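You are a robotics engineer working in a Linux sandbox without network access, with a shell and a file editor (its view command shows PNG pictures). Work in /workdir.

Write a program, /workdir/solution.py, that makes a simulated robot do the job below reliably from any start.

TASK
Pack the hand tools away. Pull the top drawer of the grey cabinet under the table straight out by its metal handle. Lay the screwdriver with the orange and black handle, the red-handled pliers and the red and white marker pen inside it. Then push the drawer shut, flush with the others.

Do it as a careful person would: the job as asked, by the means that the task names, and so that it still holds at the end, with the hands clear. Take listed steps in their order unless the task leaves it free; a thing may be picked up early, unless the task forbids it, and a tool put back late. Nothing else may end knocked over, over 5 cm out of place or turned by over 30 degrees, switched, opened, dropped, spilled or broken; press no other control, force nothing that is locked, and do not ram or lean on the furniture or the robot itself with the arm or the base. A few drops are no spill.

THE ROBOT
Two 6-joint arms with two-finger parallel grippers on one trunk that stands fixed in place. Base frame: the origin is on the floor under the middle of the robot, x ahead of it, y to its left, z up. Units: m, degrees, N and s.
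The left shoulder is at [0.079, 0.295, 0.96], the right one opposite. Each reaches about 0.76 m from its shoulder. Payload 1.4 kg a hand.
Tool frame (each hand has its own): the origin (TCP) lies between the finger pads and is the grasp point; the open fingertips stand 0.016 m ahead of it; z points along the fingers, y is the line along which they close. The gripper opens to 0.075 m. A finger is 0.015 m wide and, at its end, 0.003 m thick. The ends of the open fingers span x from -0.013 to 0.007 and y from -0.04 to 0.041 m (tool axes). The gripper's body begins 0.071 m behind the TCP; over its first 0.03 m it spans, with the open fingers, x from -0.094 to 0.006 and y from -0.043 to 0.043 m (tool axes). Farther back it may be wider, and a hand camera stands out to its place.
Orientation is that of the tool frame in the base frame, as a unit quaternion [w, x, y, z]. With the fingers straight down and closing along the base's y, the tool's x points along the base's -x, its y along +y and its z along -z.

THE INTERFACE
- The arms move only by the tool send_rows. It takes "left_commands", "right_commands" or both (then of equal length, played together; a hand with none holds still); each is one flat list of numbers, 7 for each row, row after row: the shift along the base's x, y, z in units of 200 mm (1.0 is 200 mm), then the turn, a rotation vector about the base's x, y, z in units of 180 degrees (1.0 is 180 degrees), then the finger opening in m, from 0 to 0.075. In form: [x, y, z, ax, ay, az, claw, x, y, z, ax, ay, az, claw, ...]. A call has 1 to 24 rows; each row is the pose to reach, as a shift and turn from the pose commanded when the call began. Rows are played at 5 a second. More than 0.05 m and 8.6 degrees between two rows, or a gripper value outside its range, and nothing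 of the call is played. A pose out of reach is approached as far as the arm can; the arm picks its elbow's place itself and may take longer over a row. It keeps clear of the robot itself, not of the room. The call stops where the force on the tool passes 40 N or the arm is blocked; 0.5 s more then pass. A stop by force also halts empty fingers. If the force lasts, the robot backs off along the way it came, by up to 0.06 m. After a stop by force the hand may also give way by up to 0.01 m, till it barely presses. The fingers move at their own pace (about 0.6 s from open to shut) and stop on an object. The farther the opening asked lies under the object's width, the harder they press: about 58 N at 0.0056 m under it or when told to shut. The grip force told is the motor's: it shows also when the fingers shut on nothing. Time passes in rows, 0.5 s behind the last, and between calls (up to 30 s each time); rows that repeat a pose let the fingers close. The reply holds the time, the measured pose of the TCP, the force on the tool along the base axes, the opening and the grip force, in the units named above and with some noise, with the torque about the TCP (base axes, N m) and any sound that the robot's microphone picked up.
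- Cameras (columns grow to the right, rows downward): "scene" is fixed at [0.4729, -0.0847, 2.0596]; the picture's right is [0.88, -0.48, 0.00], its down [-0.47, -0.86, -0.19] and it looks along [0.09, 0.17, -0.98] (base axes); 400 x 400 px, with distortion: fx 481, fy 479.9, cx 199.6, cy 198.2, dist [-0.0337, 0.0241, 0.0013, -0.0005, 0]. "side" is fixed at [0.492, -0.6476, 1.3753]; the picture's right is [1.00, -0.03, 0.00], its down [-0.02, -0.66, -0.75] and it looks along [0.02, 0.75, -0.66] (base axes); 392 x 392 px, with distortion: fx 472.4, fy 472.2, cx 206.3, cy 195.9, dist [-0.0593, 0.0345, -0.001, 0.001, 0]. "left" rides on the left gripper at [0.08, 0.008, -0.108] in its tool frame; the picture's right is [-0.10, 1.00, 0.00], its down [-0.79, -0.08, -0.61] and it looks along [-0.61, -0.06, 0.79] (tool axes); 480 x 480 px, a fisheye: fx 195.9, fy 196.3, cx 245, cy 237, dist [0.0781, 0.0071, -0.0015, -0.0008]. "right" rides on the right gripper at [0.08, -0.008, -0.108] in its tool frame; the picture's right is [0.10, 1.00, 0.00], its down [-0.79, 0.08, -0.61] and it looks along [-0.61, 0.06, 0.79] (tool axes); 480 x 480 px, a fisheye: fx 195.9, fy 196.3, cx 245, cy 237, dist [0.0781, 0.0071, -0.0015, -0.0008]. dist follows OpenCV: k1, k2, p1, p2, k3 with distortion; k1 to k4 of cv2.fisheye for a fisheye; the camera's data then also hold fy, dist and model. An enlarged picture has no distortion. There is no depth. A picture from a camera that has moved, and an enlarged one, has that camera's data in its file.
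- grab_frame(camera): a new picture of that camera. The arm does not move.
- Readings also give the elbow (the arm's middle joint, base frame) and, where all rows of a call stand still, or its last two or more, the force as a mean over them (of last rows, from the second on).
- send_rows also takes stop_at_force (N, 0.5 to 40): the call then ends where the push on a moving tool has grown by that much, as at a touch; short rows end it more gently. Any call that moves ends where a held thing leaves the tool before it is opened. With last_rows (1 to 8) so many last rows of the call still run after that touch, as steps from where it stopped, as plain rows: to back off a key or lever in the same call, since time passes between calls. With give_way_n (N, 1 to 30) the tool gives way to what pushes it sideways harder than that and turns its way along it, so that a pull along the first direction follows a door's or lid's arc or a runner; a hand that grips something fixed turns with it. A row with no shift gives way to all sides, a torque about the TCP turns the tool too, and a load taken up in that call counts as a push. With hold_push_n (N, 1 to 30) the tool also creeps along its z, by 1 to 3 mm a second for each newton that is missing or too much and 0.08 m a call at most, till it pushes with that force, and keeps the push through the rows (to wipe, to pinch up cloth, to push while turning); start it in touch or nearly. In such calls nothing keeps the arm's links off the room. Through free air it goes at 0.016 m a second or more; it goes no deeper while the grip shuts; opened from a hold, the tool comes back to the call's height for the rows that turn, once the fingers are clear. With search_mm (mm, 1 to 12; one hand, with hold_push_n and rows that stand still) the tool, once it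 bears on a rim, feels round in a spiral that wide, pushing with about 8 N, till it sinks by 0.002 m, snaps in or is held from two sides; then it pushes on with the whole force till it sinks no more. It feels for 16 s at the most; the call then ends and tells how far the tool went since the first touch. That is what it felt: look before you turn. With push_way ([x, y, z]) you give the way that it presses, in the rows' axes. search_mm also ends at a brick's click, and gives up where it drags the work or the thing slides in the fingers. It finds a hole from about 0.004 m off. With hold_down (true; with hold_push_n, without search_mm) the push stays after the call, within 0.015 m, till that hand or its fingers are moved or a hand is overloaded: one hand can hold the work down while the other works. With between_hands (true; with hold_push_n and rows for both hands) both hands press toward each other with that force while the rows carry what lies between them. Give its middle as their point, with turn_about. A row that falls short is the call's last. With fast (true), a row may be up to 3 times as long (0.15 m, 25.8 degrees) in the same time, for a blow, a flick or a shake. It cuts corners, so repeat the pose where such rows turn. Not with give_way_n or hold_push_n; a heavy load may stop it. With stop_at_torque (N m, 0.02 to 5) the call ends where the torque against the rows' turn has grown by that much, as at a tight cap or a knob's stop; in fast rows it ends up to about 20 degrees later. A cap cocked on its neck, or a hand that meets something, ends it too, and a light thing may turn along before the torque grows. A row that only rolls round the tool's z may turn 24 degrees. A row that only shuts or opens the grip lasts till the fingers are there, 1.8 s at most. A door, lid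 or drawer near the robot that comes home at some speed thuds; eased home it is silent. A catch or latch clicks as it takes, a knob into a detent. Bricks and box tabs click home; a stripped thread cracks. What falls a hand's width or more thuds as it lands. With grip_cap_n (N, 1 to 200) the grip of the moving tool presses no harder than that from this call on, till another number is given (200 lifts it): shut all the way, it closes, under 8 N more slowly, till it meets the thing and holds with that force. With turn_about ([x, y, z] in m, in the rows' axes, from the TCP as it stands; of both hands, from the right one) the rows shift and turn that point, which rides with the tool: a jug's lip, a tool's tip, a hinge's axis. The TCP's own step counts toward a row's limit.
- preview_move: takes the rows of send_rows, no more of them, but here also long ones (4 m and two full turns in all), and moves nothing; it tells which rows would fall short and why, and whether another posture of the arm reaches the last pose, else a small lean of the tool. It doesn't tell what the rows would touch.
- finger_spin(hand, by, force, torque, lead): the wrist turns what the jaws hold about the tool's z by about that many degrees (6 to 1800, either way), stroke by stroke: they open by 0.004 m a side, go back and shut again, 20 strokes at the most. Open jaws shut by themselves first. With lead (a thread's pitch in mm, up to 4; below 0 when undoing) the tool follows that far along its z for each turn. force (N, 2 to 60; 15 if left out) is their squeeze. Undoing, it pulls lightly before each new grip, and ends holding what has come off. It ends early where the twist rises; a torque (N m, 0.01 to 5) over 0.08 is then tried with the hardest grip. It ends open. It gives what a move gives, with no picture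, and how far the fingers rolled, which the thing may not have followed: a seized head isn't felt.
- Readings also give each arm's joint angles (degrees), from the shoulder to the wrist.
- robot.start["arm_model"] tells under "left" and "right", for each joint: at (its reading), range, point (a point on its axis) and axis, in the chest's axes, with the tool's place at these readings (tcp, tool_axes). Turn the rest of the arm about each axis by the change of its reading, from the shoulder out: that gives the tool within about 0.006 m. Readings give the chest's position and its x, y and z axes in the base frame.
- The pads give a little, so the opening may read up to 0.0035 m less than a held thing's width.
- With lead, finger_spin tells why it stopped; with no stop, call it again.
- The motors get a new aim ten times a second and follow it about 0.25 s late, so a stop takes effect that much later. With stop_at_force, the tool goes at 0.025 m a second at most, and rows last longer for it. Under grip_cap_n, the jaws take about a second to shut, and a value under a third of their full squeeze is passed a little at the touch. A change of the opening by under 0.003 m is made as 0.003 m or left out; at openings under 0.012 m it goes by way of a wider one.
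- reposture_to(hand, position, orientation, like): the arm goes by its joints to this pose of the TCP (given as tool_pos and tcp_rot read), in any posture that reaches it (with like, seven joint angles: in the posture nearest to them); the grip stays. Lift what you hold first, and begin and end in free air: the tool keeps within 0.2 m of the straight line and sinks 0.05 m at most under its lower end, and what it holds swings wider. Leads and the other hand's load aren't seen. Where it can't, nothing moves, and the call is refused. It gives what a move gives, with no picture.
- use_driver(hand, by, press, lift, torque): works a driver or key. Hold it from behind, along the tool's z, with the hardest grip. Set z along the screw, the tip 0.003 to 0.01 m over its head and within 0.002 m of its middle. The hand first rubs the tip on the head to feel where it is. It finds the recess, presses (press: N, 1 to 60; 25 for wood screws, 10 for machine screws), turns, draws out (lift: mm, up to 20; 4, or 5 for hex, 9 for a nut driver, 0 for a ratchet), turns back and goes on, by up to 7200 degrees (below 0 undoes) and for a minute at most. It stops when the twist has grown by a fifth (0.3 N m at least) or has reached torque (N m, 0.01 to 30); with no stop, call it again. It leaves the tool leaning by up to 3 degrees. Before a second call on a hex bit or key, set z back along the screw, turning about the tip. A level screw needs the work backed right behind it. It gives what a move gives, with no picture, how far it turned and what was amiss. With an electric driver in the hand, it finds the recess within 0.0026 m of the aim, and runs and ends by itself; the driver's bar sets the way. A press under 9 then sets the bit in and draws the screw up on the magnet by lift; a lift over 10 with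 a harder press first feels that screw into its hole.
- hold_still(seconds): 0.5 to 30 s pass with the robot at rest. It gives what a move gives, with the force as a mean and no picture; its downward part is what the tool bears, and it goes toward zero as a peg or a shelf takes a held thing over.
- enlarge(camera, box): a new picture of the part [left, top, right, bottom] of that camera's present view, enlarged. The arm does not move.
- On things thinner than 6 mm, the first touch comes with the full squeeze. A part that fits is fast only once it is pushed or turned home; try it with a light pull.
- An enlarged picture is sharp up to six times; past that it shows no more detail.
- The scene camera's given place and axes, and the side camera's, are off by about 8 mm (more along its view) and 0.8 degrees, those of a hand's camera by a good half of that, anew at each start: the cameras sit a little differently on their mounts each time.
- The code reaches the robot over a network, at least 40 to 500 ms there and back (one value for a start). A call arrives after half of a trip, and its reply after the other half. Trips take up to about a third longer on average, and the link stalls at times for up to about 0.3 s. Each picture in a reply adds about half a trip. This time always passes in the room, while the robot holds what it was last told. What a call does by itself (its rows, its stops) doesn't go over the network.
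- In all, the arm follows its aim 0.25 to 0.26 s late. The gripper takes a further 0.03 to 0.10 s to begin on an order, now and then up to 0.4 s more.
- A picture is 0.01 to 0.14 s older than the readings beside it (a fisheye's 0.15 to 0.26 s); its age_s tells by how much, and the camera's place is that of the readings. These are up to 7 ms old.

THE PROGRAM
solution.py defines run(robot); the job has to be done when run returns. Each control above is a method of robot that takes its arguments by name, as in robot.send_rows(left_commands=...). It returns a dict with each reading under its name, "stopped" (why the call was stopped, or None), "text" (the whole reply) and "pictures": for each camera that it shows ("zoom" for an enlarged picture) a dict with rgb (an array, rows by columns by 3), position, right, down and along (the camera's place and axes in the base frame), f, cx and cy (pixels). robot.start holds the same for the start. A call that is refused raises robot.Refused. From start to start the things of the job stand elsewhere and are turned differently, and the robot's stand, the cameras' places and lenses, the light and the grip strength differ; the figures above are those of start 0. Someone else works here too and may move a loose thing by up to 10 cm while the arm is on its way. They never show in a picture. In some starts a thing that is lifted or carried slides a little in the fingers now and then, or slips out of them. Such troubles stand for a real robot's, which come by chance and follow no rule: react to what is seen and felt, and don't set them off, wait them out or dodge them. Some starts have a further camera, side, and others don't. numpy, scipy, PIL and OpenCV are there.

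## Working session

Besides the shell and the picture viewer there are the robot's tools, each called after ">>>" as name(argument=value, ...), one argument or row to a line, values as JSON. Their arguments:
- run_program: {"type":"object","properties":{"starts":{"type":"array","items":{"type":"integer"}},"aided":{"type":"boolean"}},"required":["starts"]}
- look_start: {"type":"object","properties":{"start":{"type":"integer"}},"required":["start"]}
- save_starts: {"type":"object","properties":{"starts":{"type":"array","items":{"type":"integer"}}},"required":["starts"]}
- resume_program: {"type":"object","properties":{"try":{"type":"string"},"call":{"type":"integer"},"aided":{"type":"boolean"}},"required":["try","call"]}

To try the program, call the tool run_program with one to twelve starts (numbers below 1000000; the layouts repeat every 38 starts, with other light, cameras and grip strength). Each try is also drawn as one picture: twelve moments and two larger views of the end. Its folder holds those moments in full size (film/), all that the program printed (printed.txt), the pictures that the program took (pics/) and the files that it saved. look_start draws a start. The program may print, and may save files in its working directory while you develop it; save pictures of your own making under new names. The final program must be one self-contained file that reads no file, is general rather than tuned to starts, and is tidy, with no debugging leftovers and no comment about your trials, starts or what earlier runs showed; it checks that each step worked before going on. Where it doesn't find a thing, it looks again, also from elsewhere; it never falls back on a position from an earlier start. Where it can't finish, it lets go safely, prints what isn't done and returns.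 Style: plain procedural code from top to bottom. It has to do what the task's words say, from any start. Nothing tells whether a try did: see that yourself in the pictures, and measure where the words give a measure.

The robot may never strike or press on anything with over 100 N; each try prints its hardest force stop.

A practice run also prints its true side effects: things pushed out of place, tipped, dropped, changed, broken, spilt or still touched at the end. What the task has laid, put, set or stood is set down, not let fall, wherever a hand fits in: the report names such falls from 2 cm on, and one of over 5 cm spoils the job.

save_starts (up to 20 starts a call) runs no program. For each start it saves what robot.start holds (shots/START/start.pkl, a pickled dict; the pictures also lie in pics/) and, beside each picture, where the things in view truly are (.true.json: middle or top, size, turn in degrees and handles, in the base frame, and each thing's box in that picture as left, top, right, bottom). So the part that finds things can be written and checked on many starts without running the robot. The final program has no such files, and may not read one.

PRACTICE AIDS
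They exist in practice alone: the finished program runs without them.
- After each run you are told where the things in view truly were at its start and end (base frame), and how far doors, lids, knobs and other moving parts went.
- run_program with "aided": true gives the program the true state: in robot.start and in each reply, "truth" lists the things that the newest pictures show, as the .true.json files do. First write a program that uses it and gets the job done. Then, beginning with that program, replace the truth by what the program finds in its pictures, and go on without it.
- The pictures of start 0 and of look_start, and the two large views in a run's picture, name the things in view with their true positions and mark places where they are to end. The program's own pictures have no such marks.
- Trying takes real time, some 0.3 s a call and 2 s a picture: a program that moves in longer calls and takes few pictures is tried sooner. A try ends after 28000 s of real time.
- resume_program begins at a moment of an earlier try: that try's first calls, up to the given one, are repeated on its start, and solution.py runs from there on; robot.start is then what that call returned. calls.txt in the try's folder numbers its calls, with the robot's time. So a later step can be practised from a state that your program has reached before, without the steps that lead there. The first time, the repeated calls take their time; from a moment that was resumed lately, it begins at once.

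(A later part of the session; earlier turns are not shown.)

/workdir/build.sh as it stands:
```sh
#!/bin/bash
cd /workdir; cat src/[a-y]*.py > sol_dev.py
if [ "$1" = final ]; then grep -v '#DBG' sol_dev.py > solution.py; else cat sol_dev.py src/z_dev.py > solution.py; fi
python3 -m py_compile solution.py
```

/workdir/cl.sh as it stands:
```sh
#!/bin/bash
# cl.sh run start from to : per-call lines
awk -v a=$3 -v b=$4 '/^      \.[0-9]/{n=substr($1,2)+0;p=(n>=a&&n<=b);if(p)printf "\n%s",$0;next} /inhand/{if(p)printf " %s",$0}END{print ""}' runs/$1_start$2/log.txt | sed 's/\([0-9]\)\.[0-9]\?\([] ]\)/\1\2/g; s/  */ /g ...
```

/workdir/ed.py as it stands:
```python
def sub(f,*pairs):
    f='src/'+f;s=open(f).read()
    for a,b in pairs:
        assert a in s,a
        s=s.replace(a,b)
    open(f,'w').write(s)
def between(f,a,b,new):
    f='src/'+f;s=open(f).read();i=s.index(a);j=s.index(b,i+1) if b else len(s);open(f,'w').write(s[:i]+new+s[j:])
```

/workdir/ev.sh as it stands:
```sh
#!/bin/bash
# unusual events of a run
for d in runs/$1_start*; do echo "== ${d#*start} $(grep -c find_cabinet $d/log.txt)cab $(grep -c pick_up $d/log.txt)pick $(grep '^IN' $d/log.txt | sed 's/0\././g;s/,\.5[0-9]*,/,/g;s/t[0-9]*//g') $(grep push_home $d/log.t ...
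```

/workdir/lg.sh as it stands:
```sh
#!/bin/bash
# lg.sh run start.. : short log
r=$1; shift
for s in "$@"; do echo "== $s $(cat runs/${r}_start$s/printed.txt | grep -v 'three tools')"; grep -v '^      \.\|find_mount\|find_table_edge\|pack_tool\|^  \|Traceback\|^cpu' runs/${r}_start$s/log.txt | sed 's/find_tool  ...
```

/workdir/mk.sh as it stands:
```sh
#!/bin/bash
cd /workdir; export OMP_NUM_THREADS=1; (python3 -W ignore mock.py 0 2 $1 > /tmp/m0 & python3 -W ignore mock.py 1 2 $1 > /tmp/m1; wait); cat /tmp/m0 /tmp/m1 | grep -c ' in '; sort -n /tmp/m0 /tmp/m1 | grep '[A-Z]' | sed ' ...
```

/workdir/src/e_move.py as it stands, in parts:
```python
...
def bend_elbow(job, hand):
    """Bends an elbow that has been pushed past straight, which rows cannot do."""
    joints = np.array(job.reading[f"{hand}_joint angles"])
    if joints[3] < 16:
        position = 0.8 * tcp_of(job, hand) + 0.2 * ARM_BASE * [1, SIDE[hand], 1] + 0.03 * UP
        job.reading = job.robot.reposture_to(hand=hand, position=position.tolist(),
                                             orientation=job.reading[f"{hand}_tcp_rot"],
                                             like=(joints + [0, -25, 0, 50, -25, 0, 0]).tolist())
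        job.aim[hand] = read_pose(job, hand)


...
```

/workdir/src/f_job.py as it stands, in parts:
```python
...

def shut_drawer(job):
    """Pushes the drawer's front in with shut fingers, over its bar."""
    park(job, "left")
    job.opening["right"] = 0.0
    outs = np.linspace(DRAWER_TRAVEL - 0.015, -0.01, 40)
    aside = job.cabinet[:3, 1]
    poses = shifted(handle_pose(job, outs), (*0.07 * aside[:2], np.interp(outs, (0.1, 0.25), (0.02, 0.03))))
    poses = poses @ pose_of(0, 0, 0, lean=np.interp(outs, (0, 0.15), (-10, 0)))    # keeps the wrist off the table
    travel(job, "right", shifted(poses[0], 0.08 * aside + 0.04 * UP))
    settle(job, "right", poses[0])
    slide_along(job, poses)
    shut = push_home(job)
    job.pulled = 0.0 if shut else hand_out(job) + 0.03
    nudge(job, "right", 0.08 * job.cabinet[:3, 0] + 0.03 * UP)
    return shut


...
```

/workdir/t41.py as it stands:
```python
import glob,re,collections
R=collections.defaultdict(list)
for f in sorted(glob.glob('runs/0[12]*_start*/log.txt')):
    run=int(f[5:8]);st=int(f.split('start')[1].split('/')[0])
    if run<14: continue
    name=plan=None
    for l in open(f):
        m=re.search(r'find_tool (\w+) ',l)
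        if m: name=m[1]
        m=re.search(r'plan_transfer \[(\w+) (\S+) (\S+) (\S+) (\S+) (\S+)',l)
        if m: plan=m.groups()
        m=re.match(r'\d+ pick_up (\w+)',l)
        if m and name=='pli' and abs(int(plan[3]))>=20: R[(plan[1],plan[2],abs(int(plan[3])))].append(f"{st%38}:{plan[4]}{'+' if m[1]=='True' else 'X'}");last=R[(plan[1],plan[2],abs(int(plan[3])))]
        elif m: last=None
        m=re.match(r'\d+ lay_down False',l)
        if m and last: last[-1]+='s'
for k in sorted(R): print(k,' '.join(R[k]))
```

```bash
cd /workdir && python3 - <<'E'
from ed import *
sub('e_move.py',('"""Bends an elbow that has been pushed past straight, which rows cannot do."""','"""Draws in an arm whose elbow has been pushed past straight, where rows cannot bend it again."""'))
E
./build.sh; ./mk.sh | grep -v JUMP; cat /tmp/m0 /tmp/m1 | sort -n > /tmp/m_after2; f(){ sed 's/  */ /g;s/ [A-Z][A-Z][A-Z][A-Z] .*//;s/ *$//' $1; }; diff <(f /tmp/m_after) <(f /tmp/m_after2) | grep '^[<>]'
```

```text
38
5 in SELF -0.0 b27 ld/lay_down/carry/follow 
22 in SELF 0.001 b19 ld/lay_down/travel/follow 
31 in SELF 0.0 b9 pick_up/feel_down/nudge/reach 
< 0 in l0(8,-4,180) l6(8,5,-0) l5(4,0,180)
> 0 in l0(8,-4,180) l8(6,3,-0) l5> l0(18,1,120)
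< 4 in l0(8,-4,-165) l6(12,2,-165) r8> r3(4,4,15)
> 4 in l0(8,-4,-165) l6(12,3,-165) r9> l2(2,-1,-60)
< 6 in l0> r1(6,-3,-150) l4> r2(6,5,180) r2(18,0,-105)
> 6 in l0> r1(6,-3,-150) l4> r2(6,5,180) r1> r1(18,0,-105)
< 9 in l1(8,-3,-165) l5> r1(6,2,-165) l0> r2(16,-5,15)
> 9 in l1(8,-3,-165) l7(12,3,-165) l0> r2(16,-5,15)
< 15 in l0> r1(6,-3,-150) l6> r2(6,5,-0) l1> r1(18,0,-105)
> 15 in l0> r1(6,-3,-150) l6> r2(6,5,180) l1> r1(18,0,-105)
< 17 in l0> l1(8,-3,-165) l5(12,5,-0) l1> r1(4,-1,15)
> 17 in l0> l1(8,-3,-165) l6(10,3,15) l1> r2(16,-5,15)
< 19 in l0(8,-4,180) l3(6,2,-15) l2(14,5,-15)
> 19 in l0(8,-4,180) l3(6,1,-15) l2(14,4,-15)
< 26 in l0(8,-4,-165) l5(14,5,15) l4> r1(4,-2,-165)
< 27 in l0(8,-4,180) l2(12,4,180) l3(4,1,-15)
> 26 in l0(8,-4,-165) l5> r1(6,3,180) l4> l1(4,-1,180)
> 27 in l0(8,-4,180) l2(12,4,180) l2(4,1,-15)
< 29 in l0(8,-4,180) l4(14,5,15) l4(0,0,60)
> 29 in l0(8,-4,180) l4(14,5,15) l4(4,2,15)
< 33 in l0(8,-4,180) l3(6,3,-0) l0(18,1,120)
> 33 in l0(8,-4,180) l3(6,4,-0) l1(14,1,-165)
```

>>> run_program(
  starts=[193,231,269,307,41,117],
  aided=true,
)

```text
start 193: the program ran to its end; ended at 522 s after 235 calls; force stops 0; side effects: none; picture: runs/037_start193/film.png
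truly, at the start (base frame, m): top drawer middle [0.621, 0.168, 0.537], slid to 0.0 (shut 0.0, open 0.315); cross screwdriver middle [0.395, 0.364, 0.775], turned -35.0 degrees; pliers middle [0.754, 0.474, 0.768], turned -49.0 degrees; marker pen middle [0.607, 0.147, 0.769], turned -14.0 degrees
truly, at the end (base frame, m): top drawer middle [0.621, 0.168, 0.537], slid to 0.0001 (shut 0.0, open 0.315); cross screwdriver middle [0.627, 0.255, 0.531], turned 46.0 degrees; pliers middle [0.683, 0.204, 0.523], turned 30.0 degrees; marker pen middle [0.676, 0.248, 0.528], turned 27.0 degrees; scorched armature middle [0.436, 0.623, 0.768], turned -53.0 degrees; parts tray middle [0.456, 0.64, 0.767], turned -45.0 degrees; rear wheelset middle [0.49, 0.625, 0.769], turned -70.0 degrees
truly, parts that move: top drawer slides from 0 (shut) to 315 (open) mm: 0 at the start, 0 to 290.1 on the way, 0.1 at the end; second drawer slides from 0 (shut) to 315 (open) mm: 0 at the start, 0 to 0 on the way, 0 at the end; third drawer slides from 0 (shut) to 315 (open) mm: 0 at the start, 0 to 0 on the way, 0 at the end; fourth drawer slides from 0 (shut) to 315 (open) mm: 0 at the start, 0 to 0 on the way, 0 at the end; armature tester button slides from 0 (shut) to 3 (open) mm: -0 at the start, -0 to -0 on the way, -0 at the end; gauss meter button slides from 0 (shut) to 3 (open) mm: -0 at the start, -0 to -0 on the way, -0 at the end; parts box latch turns from 0 (shut) to 110 (open) degrees: 13 at the start, 13 to 13 on the way, 13 at the end; parts box lid turns from 0 (shut) to 172 (open) degrees: 6.8 at the start, 6.8 to 6.8 on the way, 6.8 at the end
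The three tools are in the drawer, and it is shut.

start 231: the program ran to its end; ended at 432 s after 220 calls; force stops 0; side effects: none; picture: runs/037_start231/film.png
truly, at the start (base frame, m): top drawer middle [0.621, 0.168, 0.537], slid to 0.0 (shut 0.0, open 0.315); cross screwdriver middle [0.395, 0.364, 0.775], turned -35.0 degrees; pliers middle [0.754, 0.474, 0.768], turned -49.0 degrees; marker pen middle [0.607, 0.147, 0.769], turned -14.0 degrees; parts brush middle [0.594, 0.439, 0.768], turned -37.0 degrees; scorched armature middle [0.436, 0.623, 0.768], turned -53.0 degrees; rear wheelset middle [0.489, 0.625, 0.769], turned -70.0 degrees; parts tray middle [0.456, 0.64, 0.767], turned -45.0 degrees; split tyre middle [0.417, 0.651, 0.767], turned -45.0 degrees; motor armature middle [0.465, 0.661, 0.768], turned -25.0 degrees; sponge middle [0.735, 0.326, 0.776]; chipped motor magnet middle [0.437, 0.685, 0.768], turned -45.0 degrees; cleaning rag middle [0.646, 0.192, 0.623], its own corners [[0.487, 0.183, 0.623], [0.648, 0.036, 0.624], [0.797, 0.198, 0.623], [0.636, 0.345, 0.624]], 100% lying open; armature tester button middle [0.63, 0.659, 0.787], slid to -0.0 (shut 0.0, open 0.003)
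truly, at the end (base frame, m): top drawer middle [0.62, 0.168, 0.537], slid to 0.0001 (shut 0.0, open 0.315); cross screwdriver middle [0.632, 0.252, 0.531], turned 47.0 degrees; pliers middle [0.686, 0.201, 0.523], turned 40.0 degrees; marker pen middle [0.674, 0.25, 0.524], turned 39.0 degrees; scorched armature middle [0.436, 0.623, 0.768], turned -53.0 degrees; parts tray middle [0.456, 0.64, 0.767], turned -45.0 degrees; motor armature middle [0.465, 0.661, 0.768], turned -25.0 degrees; rear wheelset middle [0.489, 0.625, 0.769], turned -70.0 degrees
truly, parts that move: top drawer slides from 0 (shut) to 315 (open) mm: 0 at the start, 0 to 291.2 on the way, 0.1 at the end; armature tester button slides from 0 (shut) to 3 (open) mm: -0 at the start, -0 to -0 on the way, -0 at the end; second drawer slides from 0 (shut) to 315 (open) mm: 0 at the start, 0 to 0 on the way, 0 at the end; third drawer slides from 0 (shut) to 315 (open) mm: 0 at the start, 0 to 0 on the way, 0 at the end; fourth drawer slides from 0 (shut) to 315 (open) mm: 0 at the start, 0 to 0 on the way, 0 at the end; fifth drawer slides from 0 (shut) to 315 (open) mm: 0 at the start, 0 to 0 on the way, 0 at the end; parts box latch turns from 0 (shut) to 110 (open) degrees: 13 at the start, 13 to 13 on the way, 13 at the end; parts box lid turns from 0 (shut) to 172 (open) degrees: 6.8 at the start, 6.8 to 6.8 on the way, 6.8 at the end
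The three tools are in the drawer, and it is shut.

start 269: the program ran to its end; ended at 424 s after 223 calls; force stops 0; side effects: none; picture: runs/037_start269/film.png
truly, at the start (base frame, m): top drawer middle [0.621, 0.168, 0.537], slid to 0.0 (shut 0.0, open 0.315); cross screwdriver middle [0.395, 0.364, 0.775], turned -35.0 degrees; pliers middle [0.754, 0.474, 0.768], turned -49.0 degrees; marker pen middle [0.607, 0.147, 0.769], turned -14.0 degrees; parts brush middle [0.594, 0.439, 0.768], turned -37.0 degrees; scorched armature middle [0.436, 0.623, 0.768], turned -53.0 degrees
truly, at the end (base frame, m): top drawer middle [0.621, 0.168, 0.537], slid to -0.0 (shut 0.0, open 0.315); cross screwdriver middle [0.635, 0.255, 0.531], turned 46.0 degrees; pliers middle [0.691, 0.19, 0.523], turned 57.0 degrees; marker pen middle [0.665, 0.256, 0.524], turned 48.0 degrees; parts box latch middle [0.244, 0.81, 0.782], turned to 13.0 degrees (shut 0.0, open 110.0); parts box middle [0.27, 0.832, 0.77], turned -45.0 degrees; scorched armature middle [0.436, 0.623, 0.768], turned -53.0 degrees; parts tray middle [0.456, 0.64, 0.767], turned -45.0 degrees; motor armature middle [0.465, 0.661, 0.768], turned -25.0 degrees; rear wheelset middle [0.489, 0.625, 0.769], turned -70.0 degrees
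truly, parts that move: top drawer slides from 0 (shut) to 315 (open) mm: 0 at the start, 0 to 300 on the way, -0 at the end; parts box latch turns from 0 (shut) to 110 (open) degrees: 13 at the start, 13 to 13 on the way, 13 at the end; parts box lid turns from 0 (shut) to 172 (open) degrees: 6.8 at the start, 6.8 to 6.8 on the way, 6.8 at the end; second drawer slides from 0 (shut) to 315 (open) mm: 0 at the start, 0 to 0 on the way, 0 at the end; third drawer slides from 0 (shut) to 315 (open) mm: 0 at the start, 0 to 0 on the way, 0 at the end; fourth drawer slides from 0 (shut) to 315 (open) mm: 0 at the start, 0 to 0 on the way, 0 at the end; armature tester button slides from 0 (shut) to 3 (open) mm: -0 at the start, -0 to -0 on the way, -0 at the end; cleaner start button slides from 0 (shut) to 3 (open) mm: -0 at the start, -0 to -0 on the way, -0 at the end
The three tools are in the drawer, and it is shut.

start 307: the program ran to its end; ended at 492 s after 259 calls; force stops 0; side effects: none; picture: runs/037_start307/film.png
truly, at the start (base frame, m): top drawer middle [0.621, 0.168, 0.537], slid to 0.0 (shut 0.0, open 0.315); cross screwdriver middle [0.395, 0.364, 0.775], turned -35.0 degrees; pliers middle [0.754, 0.474, 0.768], turned -49.0 degrees; marker pen middle [0.607, 0.147, 0.769], turned -14.0 degrees; parts brush middle [0.594, 0.439, 0.768], turned -37.0 degrees
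truly, at the end (base frame, m): top drawer middle [0.62, 0.168, 0.537], slid to 0.0001 (shut 0.0, open 0.315); cross screwdriver middle [0.632, 0.249, 0.531], turned 49.0 degrees; pliers middle [0.669, 0.191, 0.524], turned -133.0 degrees; marker pen middle [0.662, 0.224, 0.526], turned 49.0 degrees; parts box latch middle [0.244, 0.81, 0.782], turned to 13.0 degrees (shut 0.0, open 110.0); parts box lid middle [0.27, 0.834, 0.786], turned to 6.8 degrees (shut 0.0, open 172.0); slot car chassis middle [0.283, 0.828, 0.771], turned -45.0 degrees; parts box middle [0.27, 0.832, 0.77], turned -45.0 degrees; parts tray middle [0.456, 0.64, 0.767], turned -45.0 degrees; rear wheelset middle [0.489, 0.625, 0.769], turned -70.0 degrees
truly, parts that move: top drawer slides from 0 (shut) to 315 (open) mm: 0 at the start, 0 to 298.5 on the way, 0.1 at the end; parts box latch turns from 0 (shut) to 110 (open) degrees: 13 at the start, 13 to 13 on the way, 13 at the end; parts box lid turns from 0 (shut) to 172 (open) degrees: 6.8 at the start, 6.8 to 6.8 on the way, 6.8 at the end; second drawer slides from 0 (shut) to 315 (open) mm: 0 at the start, 0 to 0 on the way, 0 at the end; third drawer slides from 0 (shut) to 315 (open) mm: 0 at the start, 0 to 0 on the way, 0 at the end; fourth drawer slides from 0 (shut) to 315 (open) mm: 0 at the start, 0 to 0 on the way, 0 at the end; armature tester button slides from 0 (shut) to 3 (open) mm: -0 at the start, -0 to -0 on the way, -0 at the end; gauss meter button slides from 0 (shut) to 3 (open) mm: -0 at the start, -0 to -0 on the way, -0 at the end
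The three tools are in the drawer, and it is shut.

start 41: the program ran to its end; ended at 429 s after 230 calls; force stops 0; side effects: none; picture: runs/037_start41/film.png
truly, at the start (base frame, m): top drawer middle [0.621, 0.168, 0.537], slid to 0.0 (shut 0.0, open 0.315); cross screwdriver middle [0.395, 0.364, 0.775], turned -35.0 degrees; pliers middle [0.754, 0.474, 0.768], turned -49.0 degrees; marker pen middle [0.607, 0.147, 0.769], turned -14.0 degrees; parts brush middle [0.594, 0.439, 0.768], turned -37.0 degrees; sponge middle [0.735, 0.326, 0.776]; cleaning rag middle [0.646, 0.192, 0.623], its own corners [[0.487, 0.183, 0.623], [0.648, 0.036, 0.624], [0.797, 0.198, 0.623], [0.636, 0.345, 0.624]], 100% lying open; scorched armature middle [0.436, 0.623, 0.768], turned -53.0 degrees
truly, at the end (base frame, m): top drawer middle [0.621, 0.168, 0.537], slid to -0.0 (shut 0.0, open 0.315); cross screwdriver middle [0.645, 0.232, 0.531], turned 50.0 degrees; pliers middle [0.699, 0.172, 0.523], turned 47.0 degrees; marker pen middle [0.682, 0.234, 0.525], turned 48.0 degrees; parts box latch middle [0.244, 0.81, 0.782], turned to 13.0 degrees (shut 0.0, open 110.0); parts box lid middle [0.27, 0.834, 0.786], turned to 6.8 degrees (shut 0.0, open 172.0); slot car chassis middle [0.283, 0.828, 0.771], turned -45.0 degrees; parts box middle [0.27, 0.832, 0.77], turned -45.0 degrees; parts tray middle [0.456, 0.64, 0.767], turned -45.0 degrees; motor armature middle [0.465, 0.661, 0.768], turned -25.0 degrees; rear wheelset middle [0.489, 0.625, 0.769], turned -70.0 degrees
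truly, parts that move: top drawer slides from 0 (shut) to 315 (open) mm: 0 at the start, 0 to 292.4 on the way, -0 at the end; parts box latch turns from 0 (shut) to 110 (open) degrees: 13 at the start, 13 to 13 on the way, 13 at the end; parts box lid turns from 0 (shut) to 172 (open) degrees: 6.8 at the start, 6.8 to 6.8 on the way, 6.8 at the end; second drawer slides from 0 (shut) to 315 (open) mm: 0 at the start, 0 to 0 on the way, 0 at the end; third drawer slides from 0 (shut) to 315 (open) mm: 0 at the start, 0 to 0 on the way, 0 at the end; fourth drawer slides from 0 (shut) to 315 (open) mm: 0 at the start, 0 to 0 on the way, 0 at the end; armature tester button slides from 0 (shut) to 3 (open) mm: -0 at the start, -0 to -0 on the way, -0 at the end; gauss meter button slides from 0 (shut) to 3 (open) mm: -0 at the start, -0 to -0 on the way, -0 at the end
The three tools are in the drawer, and it is shut.

start 117: the program ran to its end; ended at 450 s after 231 calls; force stops 0; side effects: none; picture: runs/037_start117/film.png
truly, at the start (base frame, m): top drawer middle [0.621, 0.168, 0.537], slid to 0.0 (shut 0.0, open 0.315); cross screwdriver middle [0.395, 0.364, 0.775], turned -35.0 degrees; pliers middle [0.754, 0.474, 0.768], turned -49.0 degrees; marker pen middle [0.607, 0.147, 0.769], turned -14.0 degrees; parts brush middle [0.594, 0.438, 0.768], turned -37.0 degrees
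truly, at the end (base frame, m): top drawer middle [0.621, 0.168, 0.537], slid to 0.0 (shut 0.0, open 0.315); cross screwdriver middle [0.631, 0.253, 0.531], turned 40.0 degrees; pliers middle [0.686, 0.183, 0.523], turned 47.0 degrees; marker pen middle [0.668, 0.246, 0.526], turned 47.0 degrees; parts tray middle [0.456, 0.64, 0.767], turned -45.0 degrees; rear wheelset middle [0.49, 0.625, 0.769], turned -70.0 degrees
truly, parts that move: top drawer slides from 0 (shut) to 315 (open) mm: 0 at the start, 0 to 295.4 on the way, 0 at the end; parts box lid turns from 0 (shut) to 172 (open) degrees: 6.8 at the start, 6.8 to 6.8 on the way, 6.8 at the end; second drawer slides from 0 (shut) to 315 (open) mm: 0 at the start, 0 to 0 on the way, 0 at the end; third drawer slides from 0 (shut) to 315 (open) mm: 0 at the start, 0 to 0 on the way, 0 at the end; fourth drawer slides from 0 (shut) to 315 (open) mm: 0 at the start, 0 to 0 on the way, 0 at the end; armature tester button slides from 0 (shut) to 3 (open) mm: -0 at the start, -0 to -0 on the way, -0 at the end; parts box latch turns from 0 (shut) to 110 (open) degrees: 13 at the start, 13 to 13 on the way, 13 at the end; cleaner start button slides from 0 (shut) to 3 (open) mm: -0 at the start, -0 to -0 on the way, -0 at the end
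The three tools are in the drawer, and it is shut.
```

```bash
cd /workdir && ./ev.sh 037; python3 t41.py | grep -E ', (35|40)\)'; python3 - <<'E'
from ed import *
sub('f_job.py',("""        shut_drawer(job)
    except""","""        for _ in range(2):
            if shut_drawer(job):
                break
    except"""))
E
./build.sh final; awk 'length>120' solution.py; wc -l solution.py; python3 -m pyflakes solution.py 2>&1 | head; python3 - <<'E'
import ast,re
s=open('/workdir/solution.py').read();t=ast.parse(s)
names=[n.name for n in t.body if isinstance(n,ast.FunctionDef)]+[x.id for n in t.body if isinstance(n,ast.Assign) for x in ast.walk(n.targets[0]) if isinstance(x,ast.Name)]
print([n for n in names if len(re.findall(r'\b'+n+r'\b',s))<2])
print(re.findall(r'open\(|pickle|truth|start \d|print\(.*',s))
E
```

```text
== 117 2cab 4pick IN <.070,-.052,175> <.081,.036,-178> <.049,-.021,-178> <.175,.001,100> .2953 True (-0.029 0.055 0.581)
== 193 2cab 4pick IN <.066,-.057,-179> <.063,.019,165> <.037,-.016,162> <.169,.001,100> .29 True (-0.021 0.044 0.577)
== 231 2cab 4pick IN <.066,-.051,-178> <.064,.024,175> <.037,-.021,174> <.170,.000,100> .2912 True (-0.021 0.052 0.574)
 ## moved 81 pliers [ 19. -52. .] 52.0
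 !! 109 run/pack_tool/lay_down/carry/follow stopped in row 12 (left hand): the held thing left the tool; the comma
 109 lay_down False TRUE<-.258,-.091,.781,132>t11
 ## moved 200 marker pen [-13. 21. -16.] 9.0
== 269 2cab 4pick IN <.071,-.051,-179> <.077,.035,-168> <.049,-.029,-178> <.179,.001,100> .2999 True (-0.030 0.061 0.575)
 !! 100 run/pack_tool/lay_down/carry/follow stopped in row 24 (left hand): the held thing left the tool; the comma
 100 lay_down False TRUE<-.082,-.181,.768,148>t1
 ## moved 106 pliers [ 21. -22. .] 32.0
 ## moved 107 pliers [ 29. -15. .] 17.0
== 307 2cab 5pick IN <.076,-.049,-176> <.090,.019,2> <.072,-.010,-176> <.177,-.001,100> .2984 True (-0.032 0.052 0.579)
 !! 140 run/pack_tool/lay_down/carry/follow stopped in row 6 (left hand): the held thing left the tool; the comman
 140 lay_down False TRUE<-.063,-.156,.768,156>t1
== 41 2cab 4pick IN <.073,-.028,-175> <.076,.054,-178> <.045,-.003,-177> <.171,.000,100> .2924 True (-0.025 0.050 0.575)
1161 solution.py
python3.13: No module named pyflakes
[]
['print(f"The {hand} hand could not be taken away: {trouble}.")', 'print(f"Trouble: {trouble}.")', 'print(f"Stopped: {trouble}.")', 'print(f"Not done: {\', \'.join(undone)}." if undone else "The three tools are in the drawer, and it is shut.")']
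```

```bash
cd /workdir && ls && ./lg.sh 037 231 269 307 | cut -c1-220 | head -150
```

```text
__pycache__
build.sh
cam.py
cl.sh
ed.py
ev.sh
exp
grid.py
ik.py
kin.py
lg.sh
mk.sh
mock.py
mont.py
ov.py
pics
pk.py
runs
shots
sol_dev.py
solution.py
src
src_012
src_bak_024
start0
summ.py
t1.py
t10.py
t11.py
t12.py
t13.py
t14.py
t15.py
t16.py
t17.py
t18.py
t19.py
t2.py
t20.py
t21.py
t22.py
t23.py
t24.py
t25.py
t26.py
t27.py
t28.py
t29.py
t3.py
t30.py
t31.py
t32.py
t33.py
t34.py
t35.py
t36.py
t37.py
t38.py
t39.py
t4.py
t40.py
t41.py
t5.py
t6.py
t7.py
t8.py
t9.py
v
== 231 

7 cab ( .867) <-.000,-.006,.001,0>
10 cab ( .842) <-.001,-.007,.004,0>
19 open_drawer None .296 true .2912
22 scr .66 s <-.006,-.014,-.015,-1> [L 0 0 5 5 .4 <.080,-.040,180>] 
25 scr .83 l <-.003,.008,-.015,-2> [L 0 0 5 5 .4 <.080,-.040,180>] 
28 scr .85 l <-.008,.006,-.015,-1> fd .001 
40 scr .83 l <-.013,.004,-.015,-1>
40 still_there True pick True 
55 find_drawer .007 fd .001 
68 lay True TRUE<.066,-.051,.531,-178>t0
74 scr .72 rD <.003,.008,-.015,1>
77 pli .79 sp.01 s <-.003,-.006,-.008,1> [L 0 3 30 30 5.6 <-.086,-.150,165>] 
80 pli .79 sp.03 l <.018,.032,-.008,0> [L 0 4 40 25 8.7 <-.086,-.150,150>] 
## moved 81 pliers [ 19. -52. .] 52.0
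83 pli .58 sp.20 l <.048,-.001,-.008,-18> [L 0 4 30 40 10.2 <-.086,-.120,165>] 
86 pli .70 sp.25 l <.052,.023,-.008,-11> [L 0 4 25 45 13.7 <-.086,-.120,165>] 
89 pli .62 sp.25 l <.054,.017,-.008,-15> fd .015 
100 pli .71 sp.13 l <.011,.023,-.008,-12>
100 still_there True pick True 
109 lay False TRUE<-.258,-.091,.781,132>t11
111 pli .67 sp.13 s <-.003,.009,-.021,-6> [L 0 5 5 20 2.2 <.060,.030,180>] 
114 pli .72 sp.17 l <.031,.017,-.021,-10> [L 0 5 5 25 3.1 <.060,.040,165>] 
117 pli .72 sp.16 l <.033,.012,-.021,-12> fd .006 
127 pli .61 sp.11 l <.041,.009,-.021,-12>
127 still_there True pick True 
142 find_drawer .003 fd .005 
## moved 151 pliers [ 2. 2. -14.] .0
153 lay True TRUE<.064,.024,.523,175>t1
159 pli .74 sp.00 rD <.007,.017,-.007,2>
162 mar .82 s <-.006,-.008,-.009,0> [L 0 3 -5 25 .8 <.040,.000,165>] 
165 mar .83 l <.017,-.001,-.009,-1> [L 0 3 -5 25 .9 <.040,.000,165>] 
168 mar .84 l <.013,-.002,-.009,-1> fd .007 
179 mar .77 l <.000,-.004,-.009,-1>
179 still_there True 
## moved 183 marker pen [ 2. 10. 1.] 1.0 pick True 
192 find_drawer .011 fd .020 
## moved 200 marker pen [-13. 21. -16.] 9.0
201 lay True TRUE<.037,-.021,.524,174>t162
207 mar .66 rD <.009,.010,-.008,2>
IN <.066,-.051,.531,-178>t0 <.064,.024,.523,175>t1 <.037,-.021,.524,174>t162 <.170,.000,.518,100>t0 .2912
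!! 214 run/shut_drawer/push_home/nudge/reach {'heard': 'click'}
217 push_home True (-.021 .052 .574)
218 shut_drawer True 
== 269 

8 cab ( .842) <.005,-.005,.012,0>
11 cab ( .797) <.008,-.010,.012,0>
20 open_drawer None .299 true .2999
22 scr .72 s <-.015,.001,-.015,-0> [L 0 0 5 5 .4 <.080,-.040,180>] 
25 scr .84 l <-.006,.009,-.015,-2> [L 0 0 5 5 .4 <.080,-.040,180>] 
28 scr .85 l <-.008,.006,-.015,-1> fd .001 
39 scr .82 l <-.014,.003,-.015,-1>
39 still_there True pick True 
53 find_drawer .010 fd .001 
67 lay True TRUE<.071,-.051,.531,-179>t0
73 scr .75 rD <.004,.010,-.015,1>
76 pli .79 sp.00 s <-.019,.002,-.008,1> [L 0 3 30 30 5.6 <-.086,-.150,165>] 
79 pli .78 sp.02 l <.018,.033,-.008,1> [L 0 4 40 30 9.3 <-.086,-.120,150>] 
82 pli .81 sp.05 l <.028,.029,-.008,-0> fd .017 
91 pli .75 sp.00 l <-.017,.007,-.008,1>
91 still_there True pick True 
100 lay False TRUE<-.082,-.181,.768,148>t1
102 pli .80 sp.00 s <-.007,.020,-.008,1> [L 0 5 0 10 1.8 <.080,.030,180>] 
105 pli .85 sp.00 l <.007,.007,-.008,-1> [L 0 5 0 10 1.8 <.080,.030,180>] 
## moved 106 pliers [ 21. -22. .] 32.0
## moved 107 pliers [ 29. -15. .] 17.0
108 pli .75 sp.24 l <.007,.013,-.008,-17> [L 0 5 0 10 1.8 <.080,.040,180>] 
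111 pli .81 sp.22 l <.008,.011,-.008,-15> [L 0 5 0 10 1.8 <.080,.040,180>] 
114 pli .80 sp.24 l <.005,.013,-.008,-14> fd -.000 
126 pli .70 sp.21 l <.005,.016,-.008,-13>
126 still_there True 
## moved 129 pliers [ . 10. .] 11.0 pick True 
138 find_drawer .006 fd .006 
149 lay True TRUE<.076,.033,.523,-164>t1
155 pli .76 sp.02 rD <.012,.017,-.007,0>
158 mar .82 s <-.015,.014,-.009,1> [L 0 3 0 25 .6 <.040,-.010,180>] 
161 mar .82 l <.015,.000,-.009,-0> [L 0 3 0 25 .7 <.040,-.010,180>] 
164 mar .83 l <.012,-.003,-.009,-1> fd .005 
176 mar .70 l <.001,-.004,-.009,-0>
176 still_there True 
## moved 179 marker pen [2. 9. 1.] .0 pick True 
188 find_drawer -.001 fd .010 
## moved 198 marker pen [-2. . -8.] 1.0
## moved 199 marker pen [-13. 13. .] .0
200 lay True TRUE<.049,-.029,.525,-178>t155
206 mar .75 rD <.013,.012,-.009,2>
IN <.071,-.051,.531,-179>t0 <.077,.035,.523,-168>t1 <.049,-.029,.525,-178>t155 <.179,.001,.518,100>t0 .2999
!! 218 run/shut_drawer/push_home/nudge/reach {'heard': 'click'}
220 push_home True (-.030 .061 .575)
221 shut_drawer True 
== 307 

8 cab ( .778) <.007,-.002,.008,-0>
11 cab ( .816) <.009,-.009,.007,-0>
20 open_drawer None .296 true .2985
22 scr .66 s <-.008,.013,-.015,-1> [L 0 0 5 5 .4 <.080,-.040,180>] 
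25 scr .84 l <-.004,.009,-.015,-1> [L 0 0 5 5 .4 <.080,-.040,180>] 
28 scr .84 l <-.006,.005,-.015,-1> fd .001 
39 scr .80 l <-.011,.004,-.015,-0>
39 still_there True pick True 
53 find_drawer .011 fd .001 
66 lay True TRUE<.076,-.049,.531,-176>t0
72 scr .73 rD <.005,.011,-.015,1>
75 pli .78 sp.01 s <-.008,.028,-.008,1> [L 0 4 35 30 7.7 <-.086,-.180,165>] 
78 pli .82 sp.03 l <.022,.029,-.008,-0> [L 0 4 40 25 8.7 <-.086,-.150,150>] 
81 pli .82 sp.06 l <.028,.023,-.008,0> fd .017 
91 pli .80 sp.00 l <-.012,.009,-.008,0>
91 still_there True pick True fd .004 
110 lay True TRUE<-.056,-.163,.768,151>t1
113 pli .76 sp.00 s <.007,.017,-.008,0> [L 0 5 0 10 1.2 <.080,.030,180>] 
116 pli .83 sp.00 l <.007,.005,-.008,-2> [L 0 5 0 10 1.2 <.080,.030,180>] 
119 pli .83 sp.00 l <.002,.004,-.008,-3> fd .000 
131 pli .81 sp.00 l <-.002,.005,-.008,-3>
131 still_there True pick True 
140 lay False TRUE<-.063,-.156,.768,156>t1
142 pli .76 sp.00 s <.008,.016,-.008,-0> [L 0 2 0 0 1.8 <.100,.030,-0>] 
145 pli .83 sp.00 l <.005,.003,-.008,-1> [L 0 2 0 0 1.8 <.100,.030,-0>] 
148 pli .84 sp.00 l <-.001,.003,-.008,-1> fd -.001 
160 pli .79 sp.01 l <-.003,.002,-.008,-2>
160 still_there True pick True 
172 find_drawer .007 fd .006 
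184 lay True TRUE<.091,.017,.524,-0>t1
190 pli .75 sp.00 rD <-.014,-.004,-.008,1>
193 mar .79 s <.005,.015,-.009,-0> [L 0 4 -5 25 .8 <.060,-.010,180>] 
196 mar .84 l <.017,-.001,-.009,-1> [L 0 4 -5 25 1.0 <.060,-.010,180>] 
199 mar .84 l <.014,-.004,-.009,-1> fd .008 
208 mar .77 l <-.000,-.004,-.009,-1>
208 still_there True pick True 
225 find_drawer .002 fd .017 
## moved 234 marker pen [ -7. 7. -11.] 2.0
236 lay True TRUE<.072,-.010,.526,-176>t90
242 mar .58 rD <.012,.012,-.010,1>
245 mar .60 rD <.012,.013,-.010,2>
IN <.076,-.049,.531,-176>t0 <.090,.019,.524,2>t1 <.072,-.010,.526,-176>t90 <.177,-.001,.518,100>t0 .2984
!! 254 run/shut_drawer/push_home/nudge/reach {'heard': 'click'}
256 push_home True (-.032 .052 .579)
257 shut_drawer True 
```

```bash
cd /workdir && cat src/d_plan.py
```

```text
# ---------------------------------------------------------------- planning

def grid(*axes):
    """Every combination of the given values, as one flat array for each axis."""
    return [axis.ravel() for axis in np.meshgrid(*axes)]


def clutter_room(job, middles, radii):
    """Free room between each ball and the loose things that are not being handled."""
    return np.minimum(job.clutter.query(middles, distance_upper_bound=0.07)[0], 1) - radii


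def strain(job, hand, poses, opening):
    """The cost of lowering a hand to each pose; infinite where it cannot go."""
    joints, reached = joints_for(hand, poses)
    joints, costs = joints[reached], np.full(len(poses), np.inf)
    middles, radii = body_balls(hand, joints, opening)
    room = np.minimum(clearance(job, middles, radii), clearance(job, middles + 0.04 * UP, radii))
    below_table = poses[reached, 2, 3] < TABLE_Z
    free = np.delete(room, [0, len(FINGER_BALLS)], 1).min(1) > 0.001    # only the fingertips may touch
    costs[reached] = (np.where(free, crowding(room, 0.02), np.inf)
                      + 6 * crowding(room[:, 2 * len(FINGER_BALLS):], 0.028) * below_table
                      + crowding(clutter_room(job, middles, radii), 0.012)
                      + 0.5 * crowding(np.minimum(joints - LOWEST, HIGHEST - joints), 12)
                      + 2 * crowding(joints[:, 2:3], 65) + 6 * crowding(joints[:, 2:3], 38))
    return costs


def possible_grips(job, tool, place):
    """All ways in which either hand can grip a tool that lies at a place, the cheapest first.

    A grip's hold is the hand's pose in the tool's frame. Its laying is the same for setting down:
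    pliers that are held by one handle go with the other one raised, so that they do not swing open.
    """
    spots, half = np.array(GRIP_SPOTS[tool.name]), HALF_HEIGHT[tool.name]
    edges = [splayed(tool.name, spots[:, :2] + spots[:, 3:4] * [0, side], tool.splay)[:, 1] for side in (-0.5, 0.5)]
    spots[:, 2] += np.sign(spots[:, 1]) * tool.splay
    spots[:, 1], spots[:, 3] = np.mean(edges, axis=0), edges[1] - edges[0]
    index, flip, lean, pitch = grid(range(len(spots)), (0, 180), range(-40, 41, 5), range(-20, 46, 5))
    x, y, slope, width, opening, costs = spots[index].T
    holds = pose_of(x, y, half, flip + np.degrees(np.arctan(slope)), lean, pitch) @ FINGERS_DOWN
    rise_x, rise_y, rise_z = np.abs(holds[:, 2, :3]).T
    holds = holds @ pose_of(0, 0, (half - 0.0055 * rise_x - width / 2 * rise_y) / rise_z - FINGERTIP)
    layings = pose_of(x, y, half, 0, -12 * np.sign(y.round(3))) @ pose_of(-x, -y, -half) @ holds
    uneven = width * rise_y / half
    eye_x, eye_y, eye_z = moved(holds, [HAND_CAMERA])[:, 0].T
    grazing = np.maximum(np.hypot(eye_x, eye_y) / (eye_z + LOW_LOOK) - 1.8, 0)
    costs += (pitch / 45) ** 2 + 2.5 * uneven ** 2 + 0.5 * uneven + 6 * grazing
    costs[(uneven > 1.35) | (opening - width < 0.02)] = np.inf
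    grips = []
    for hand in SIDE:
        traits = np.stack(np.broadcast_arrays(SIDE[hand], flip, index, lean, pitch), -1)
        total = costs + sum((traits == failed) @ SETBACK_COSTS for failed in job.setbacks[tool.name])
        for value in set(opening):
            total[opening == value] += strain(job, hand, place @ holds[opening == value], value)
        grips += [SimpleNamespace(hand=hand, hold=holds[i], laying=layings[i], width=width[i], opening=opening[i],
                                  cost=total[i], traits=traits[i]) for i in np.flatnonzero(np.isfinite(total))]
    return sorted(grips, key=lambda grip: grip.cost)


def resting_places(job, name, relay):
    """Where a tool may be laid, and the cost of each: in the drawer or, as a relay, on the table before it."""
    balls = load_balls(name)
    out, across, yaw = grid(np.arange(0, 0.2, 0.02), np.linspace(-0.05, 0.05, 11), range(0, 360, 15))
    places = pose_of(out, across, DRAWER_FLOOR_Z, yaw)
    middles = moved(places, balls[:, :3])
    room = box_distance(middles, furniture_boxes(job.pulled)[2:]) - balls[:, 3]
    fits = (room.min(1) > 0.008) & (middles[..., 0].min(1) > -HANDLE_OUT)
    costs = crowding(room, 0.03) + 4 * out + ((abs(across) - LANES[name]) / 0.03) ** 2 * (LANES[name] > 0)
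    costs += 60 * LANES[name] * np.sin(np.radians(yaw)) ** 2

    def cramped(spots):
        return crowding(clutter_room(job, moved(spots, balls[:, :3]), balls[:, 3]), 0.015)

    places = job.cabinet @ places[fits]
    costs = costs[fits] + cramped(places)
    if not relay:
        return places, costs
    inward, across, yaw = grid((0, 0.03, 0.06), np.arange(-0.3, 0.16, 0.03), range(0, 360, 15))
    stops = job.cabinet @ pose_of(TABLE_LIP + balls[:, 0].min() - inward, across, TABLE_Z, yaw)
    stretch = np.linalg.norm(stops[:, :2, 3] - ARM_BASE[:2] * [1, SIDE["right"]], axis=1)
    stop_costs = RELAY_COST + 20 * (stretch - stretch.min()) + 2 * np.sin(np.radians(yaw)) ** 2 + cramped(stops)
    return np.vstack([places, stops]), np.r_[costs, costs.min() + stop_costs]


def plan_transfer(job, tool, relay, former=None):
    """The cheapest grip together with a goal at which to lay the tool, or None if it is out of reach.

    Distances are seen only roughly, so a tool that seems just too far is taken to lie a little nearer.
    """
    goals, goal_costs = resting_places(job, tool.name, relay)
    best, least = None, np.inf
    for nearer in (0, 0.01, 0.02, 0.035, 0.06):
        for grip in possible_grips(job, tool, shifted(tool.place, -nearer * tool.place[:3, 3] * [1, 1, 0])):
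            changes = 0 if former is None else (grip.traits != former.traits).sum()
            totals = grip.cost + 0.3 * changes + 200 * nearer + goal_costs
            hopeful = totals < least
            if hopeful.any():
                totals[hopeful] += strain(job, grip.hand, goals[hopeful] @ grip.laying, grip.width + LET_GO)
            if totals.min() < least:
                best, least = grip, totals.min()
                best.goal = goals[totals.argmin()]
        if least < AWKWARD_COST:
            break
    return best
```

```bash
cd /workdir && ./cl.sh 037 269 91 101 | cut -c1-260; echo; ./cl.sh 037 231 100 110 | cut -c1-260; echo; ./cl.sh 037 307 131 141 | cut -c1-260
```

```text
 .92 l1 [716 511 796] lag [4 -0 23] rot [0 -1 -0] F [-12 -5 5] gap 0.033 0 [-18 73 47 13 75 -73]
 .93 l1 [718 511 794] lag [5 -1 23] rot [0 -1 -0] F [-10 -4 6] gap 0.0261 0 [-18 74 45 13 75 -73]
 .94 l1 [719 512 792] lag [5 -1 23] rot [0 -1 -0] F [-9 -3 4] gap 0.0192 0 [-18 75 44 14 75 -73]
 .95 l6 [721 513 791] lag [7 -0 22] rot [0 -1 -0] F [3 0 4] gap 0.0147 7 [-18 76 42 14 74 -73] ih [-20 -23 -7] -17 1
 .96 l6 [721 513 791] lag [7 -0 22] rot [0 -1 -0] F [1 0 3] gap 0.0147 8 [-18 76 42 14 74 -73] ih [-20 -23 -7] -17 1
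 .97 l6 [722 514 791] lag [8 -0 22] rot [0 -2 -0] F [1 0 3] gap 0.0141 24 [-18 76 43 13 74 -73] ih [-21 -21 -7] -14 1
 .98 l6 [722 514 791] lag [8 -0 22] rot [0 -2 -0] F [1 -0 3] gap 0.0135 54 [-18 76 43 13 74 -73] ih [-21 -21 -7] -14 1
 .99 l8 [701 508 858] lag [-14 -4 -43] rot [-2 5 -0] F [-3 -1 -5] gap 0.0129 55 [-17 60 60 9 78 -76] ih [-22 -14 -18] -5 10
 .100 l24 [418 148 857] lag [1 1 3] rot [-0 -0 0] F [0 0 -0] gap 0 0 [40 58 63 85 144 53] ih [-27 35 -87] -3 1
 .101 l22 [112 593 967] lag [0 1 -1] rot [-0 0 0] F [1 6 0] gap 0 0 [-80 16 90 75 90 0] ih [-225 -114 -471] -69 1


 .101 l1 [745 412 792] lag [6 -1 27] rot [0 -2 0] F [-11 -1 5] gap 0.0328 0 [-9 77 38 14 80 -41]
 .102 l1 [746 411 790] lag [7 -2 26] rot [-0 -2 0] F [-16 -3 6] gap 0.0257 0 [-9 78 37 14 80 -41]
 .103 l1 [749 413 791] lag [10 -1 29] rot [0 -2 -0] F [-0 -0 5] gap 0.0195 3 [-9 79 35 14 80 -42]
 .104 l6 [749 413 791] lag [10 -1 29] rot [0 -2 -0] F [-0 -1 4] gap 0.0195 3 [-9 79 35 14 80 -42] ih [-52 -30 -8] 12 1
 .105 l6 [751 415 792] lag [12 0 30] rot [0 -3 0] F [2 0 5] gap 0.0164 13 [-10 79 35 13 80 -42] ih [-50 -32 -9] 7 1
 .106 l6 [751 415 792] lag [11 0 30] rot [0 -3 0] F [-10 -2 4] gap 0.016 20 [-10 79 35 13 80 -42] ih [-50 -32 -9] 7 1
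 .107 l6 [752 417 793] lag [13 2 31] rot [0 -4 0] F [-2 -0 4] gap 0.014 55 [-10 79 36 12 80 -42] ih [-50 -34 -10] 1 1
 .108 l7 [727 409 857] lag [-11 -0 -38] rot [-0 4 -0] F [-3 1 -5] gap 0.0121 55 [-7 68 40 24 89 -48] ih [-46 -35 -18] -7 8
 .109 l21 [577 251 869] lag [134 127 14] rot [-0 0 -19] F [-1 1 -0] gap 0 42 [17 38 94 6 125 -16] ih [-16 -23 -77] -14 11
 .110 l23 [111 594 966] lag [0 2 -2] rot [0 1 -0] F [0 -0 -0] gap 0 42 [-80 16 89 75 90 0] ih [-177 -432 -457] -103 11


 .132 l1 [417 233 776] lag [1 0 14] rot [0 -0 0] F [-2 0 7] gap 0.0326 0 [10 34 109 27 93 16]
 .133 l1 [417 233 776] lag [1 0 14] rot [0 -0 0] F [-3 0 8] gap 0.0262 2 [10 34 108 28 93 16]
 .134 l1 [418 233 776] lag [2 1 14] rot [0 -0 0] F [-0 -0 8] gap 0.0196 1 [10 34 108 28 93 16]
 .135 l1 [418 234 776] lag [2 1 12] rot [0 -0 0] F [-0 -0 7] gap 0.0196 1 [10 34 108 28 93 16]
 .136 l6 [418 233 776] lag [2 0 12] rot [0 -0 -0] F [-0 -0 6] gap 0.0167 6 [10 34 108 28 93 16] ih [-7 -4 7] 6 1
 .137 l6 [418 233 776] lag [2 0 12] rot [0 -0 -0] F [-0 0 7] gap 0.0162 10 [10 34 108 28 93 16] ih [-6 -3 7] 6 1
 .138 l6 [418 234 776] lag [2 1 12] rot [0 -0 -0] F [-0 0 7] gap 0.016 26 [10 34 108 28 93 16] ih [-6 -4 7] 6 1
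 .139 l6 [418 233 776] lag [2 1 12] rot [0 -0 -0] F [-0 1 7] gap 0.0156 55 [10 34 108 28 93 16] ih [-6 -3 7] 6 1
 .140 l6 [415 233 851] lag [-2 -0 -9] rot [0 1 0] F [1 -0 -0] gap 0 38 [5 23 107 38 81 13] ih [7 9 -70] 8 1
 .141 l19 [111 592 966] lag [-0 0 -2] rot [-0 0 0] F [0 -1 -2] gap 0 38 [-80 15 90 75 90 0] ih [-338 -336 -236] -66 1
```

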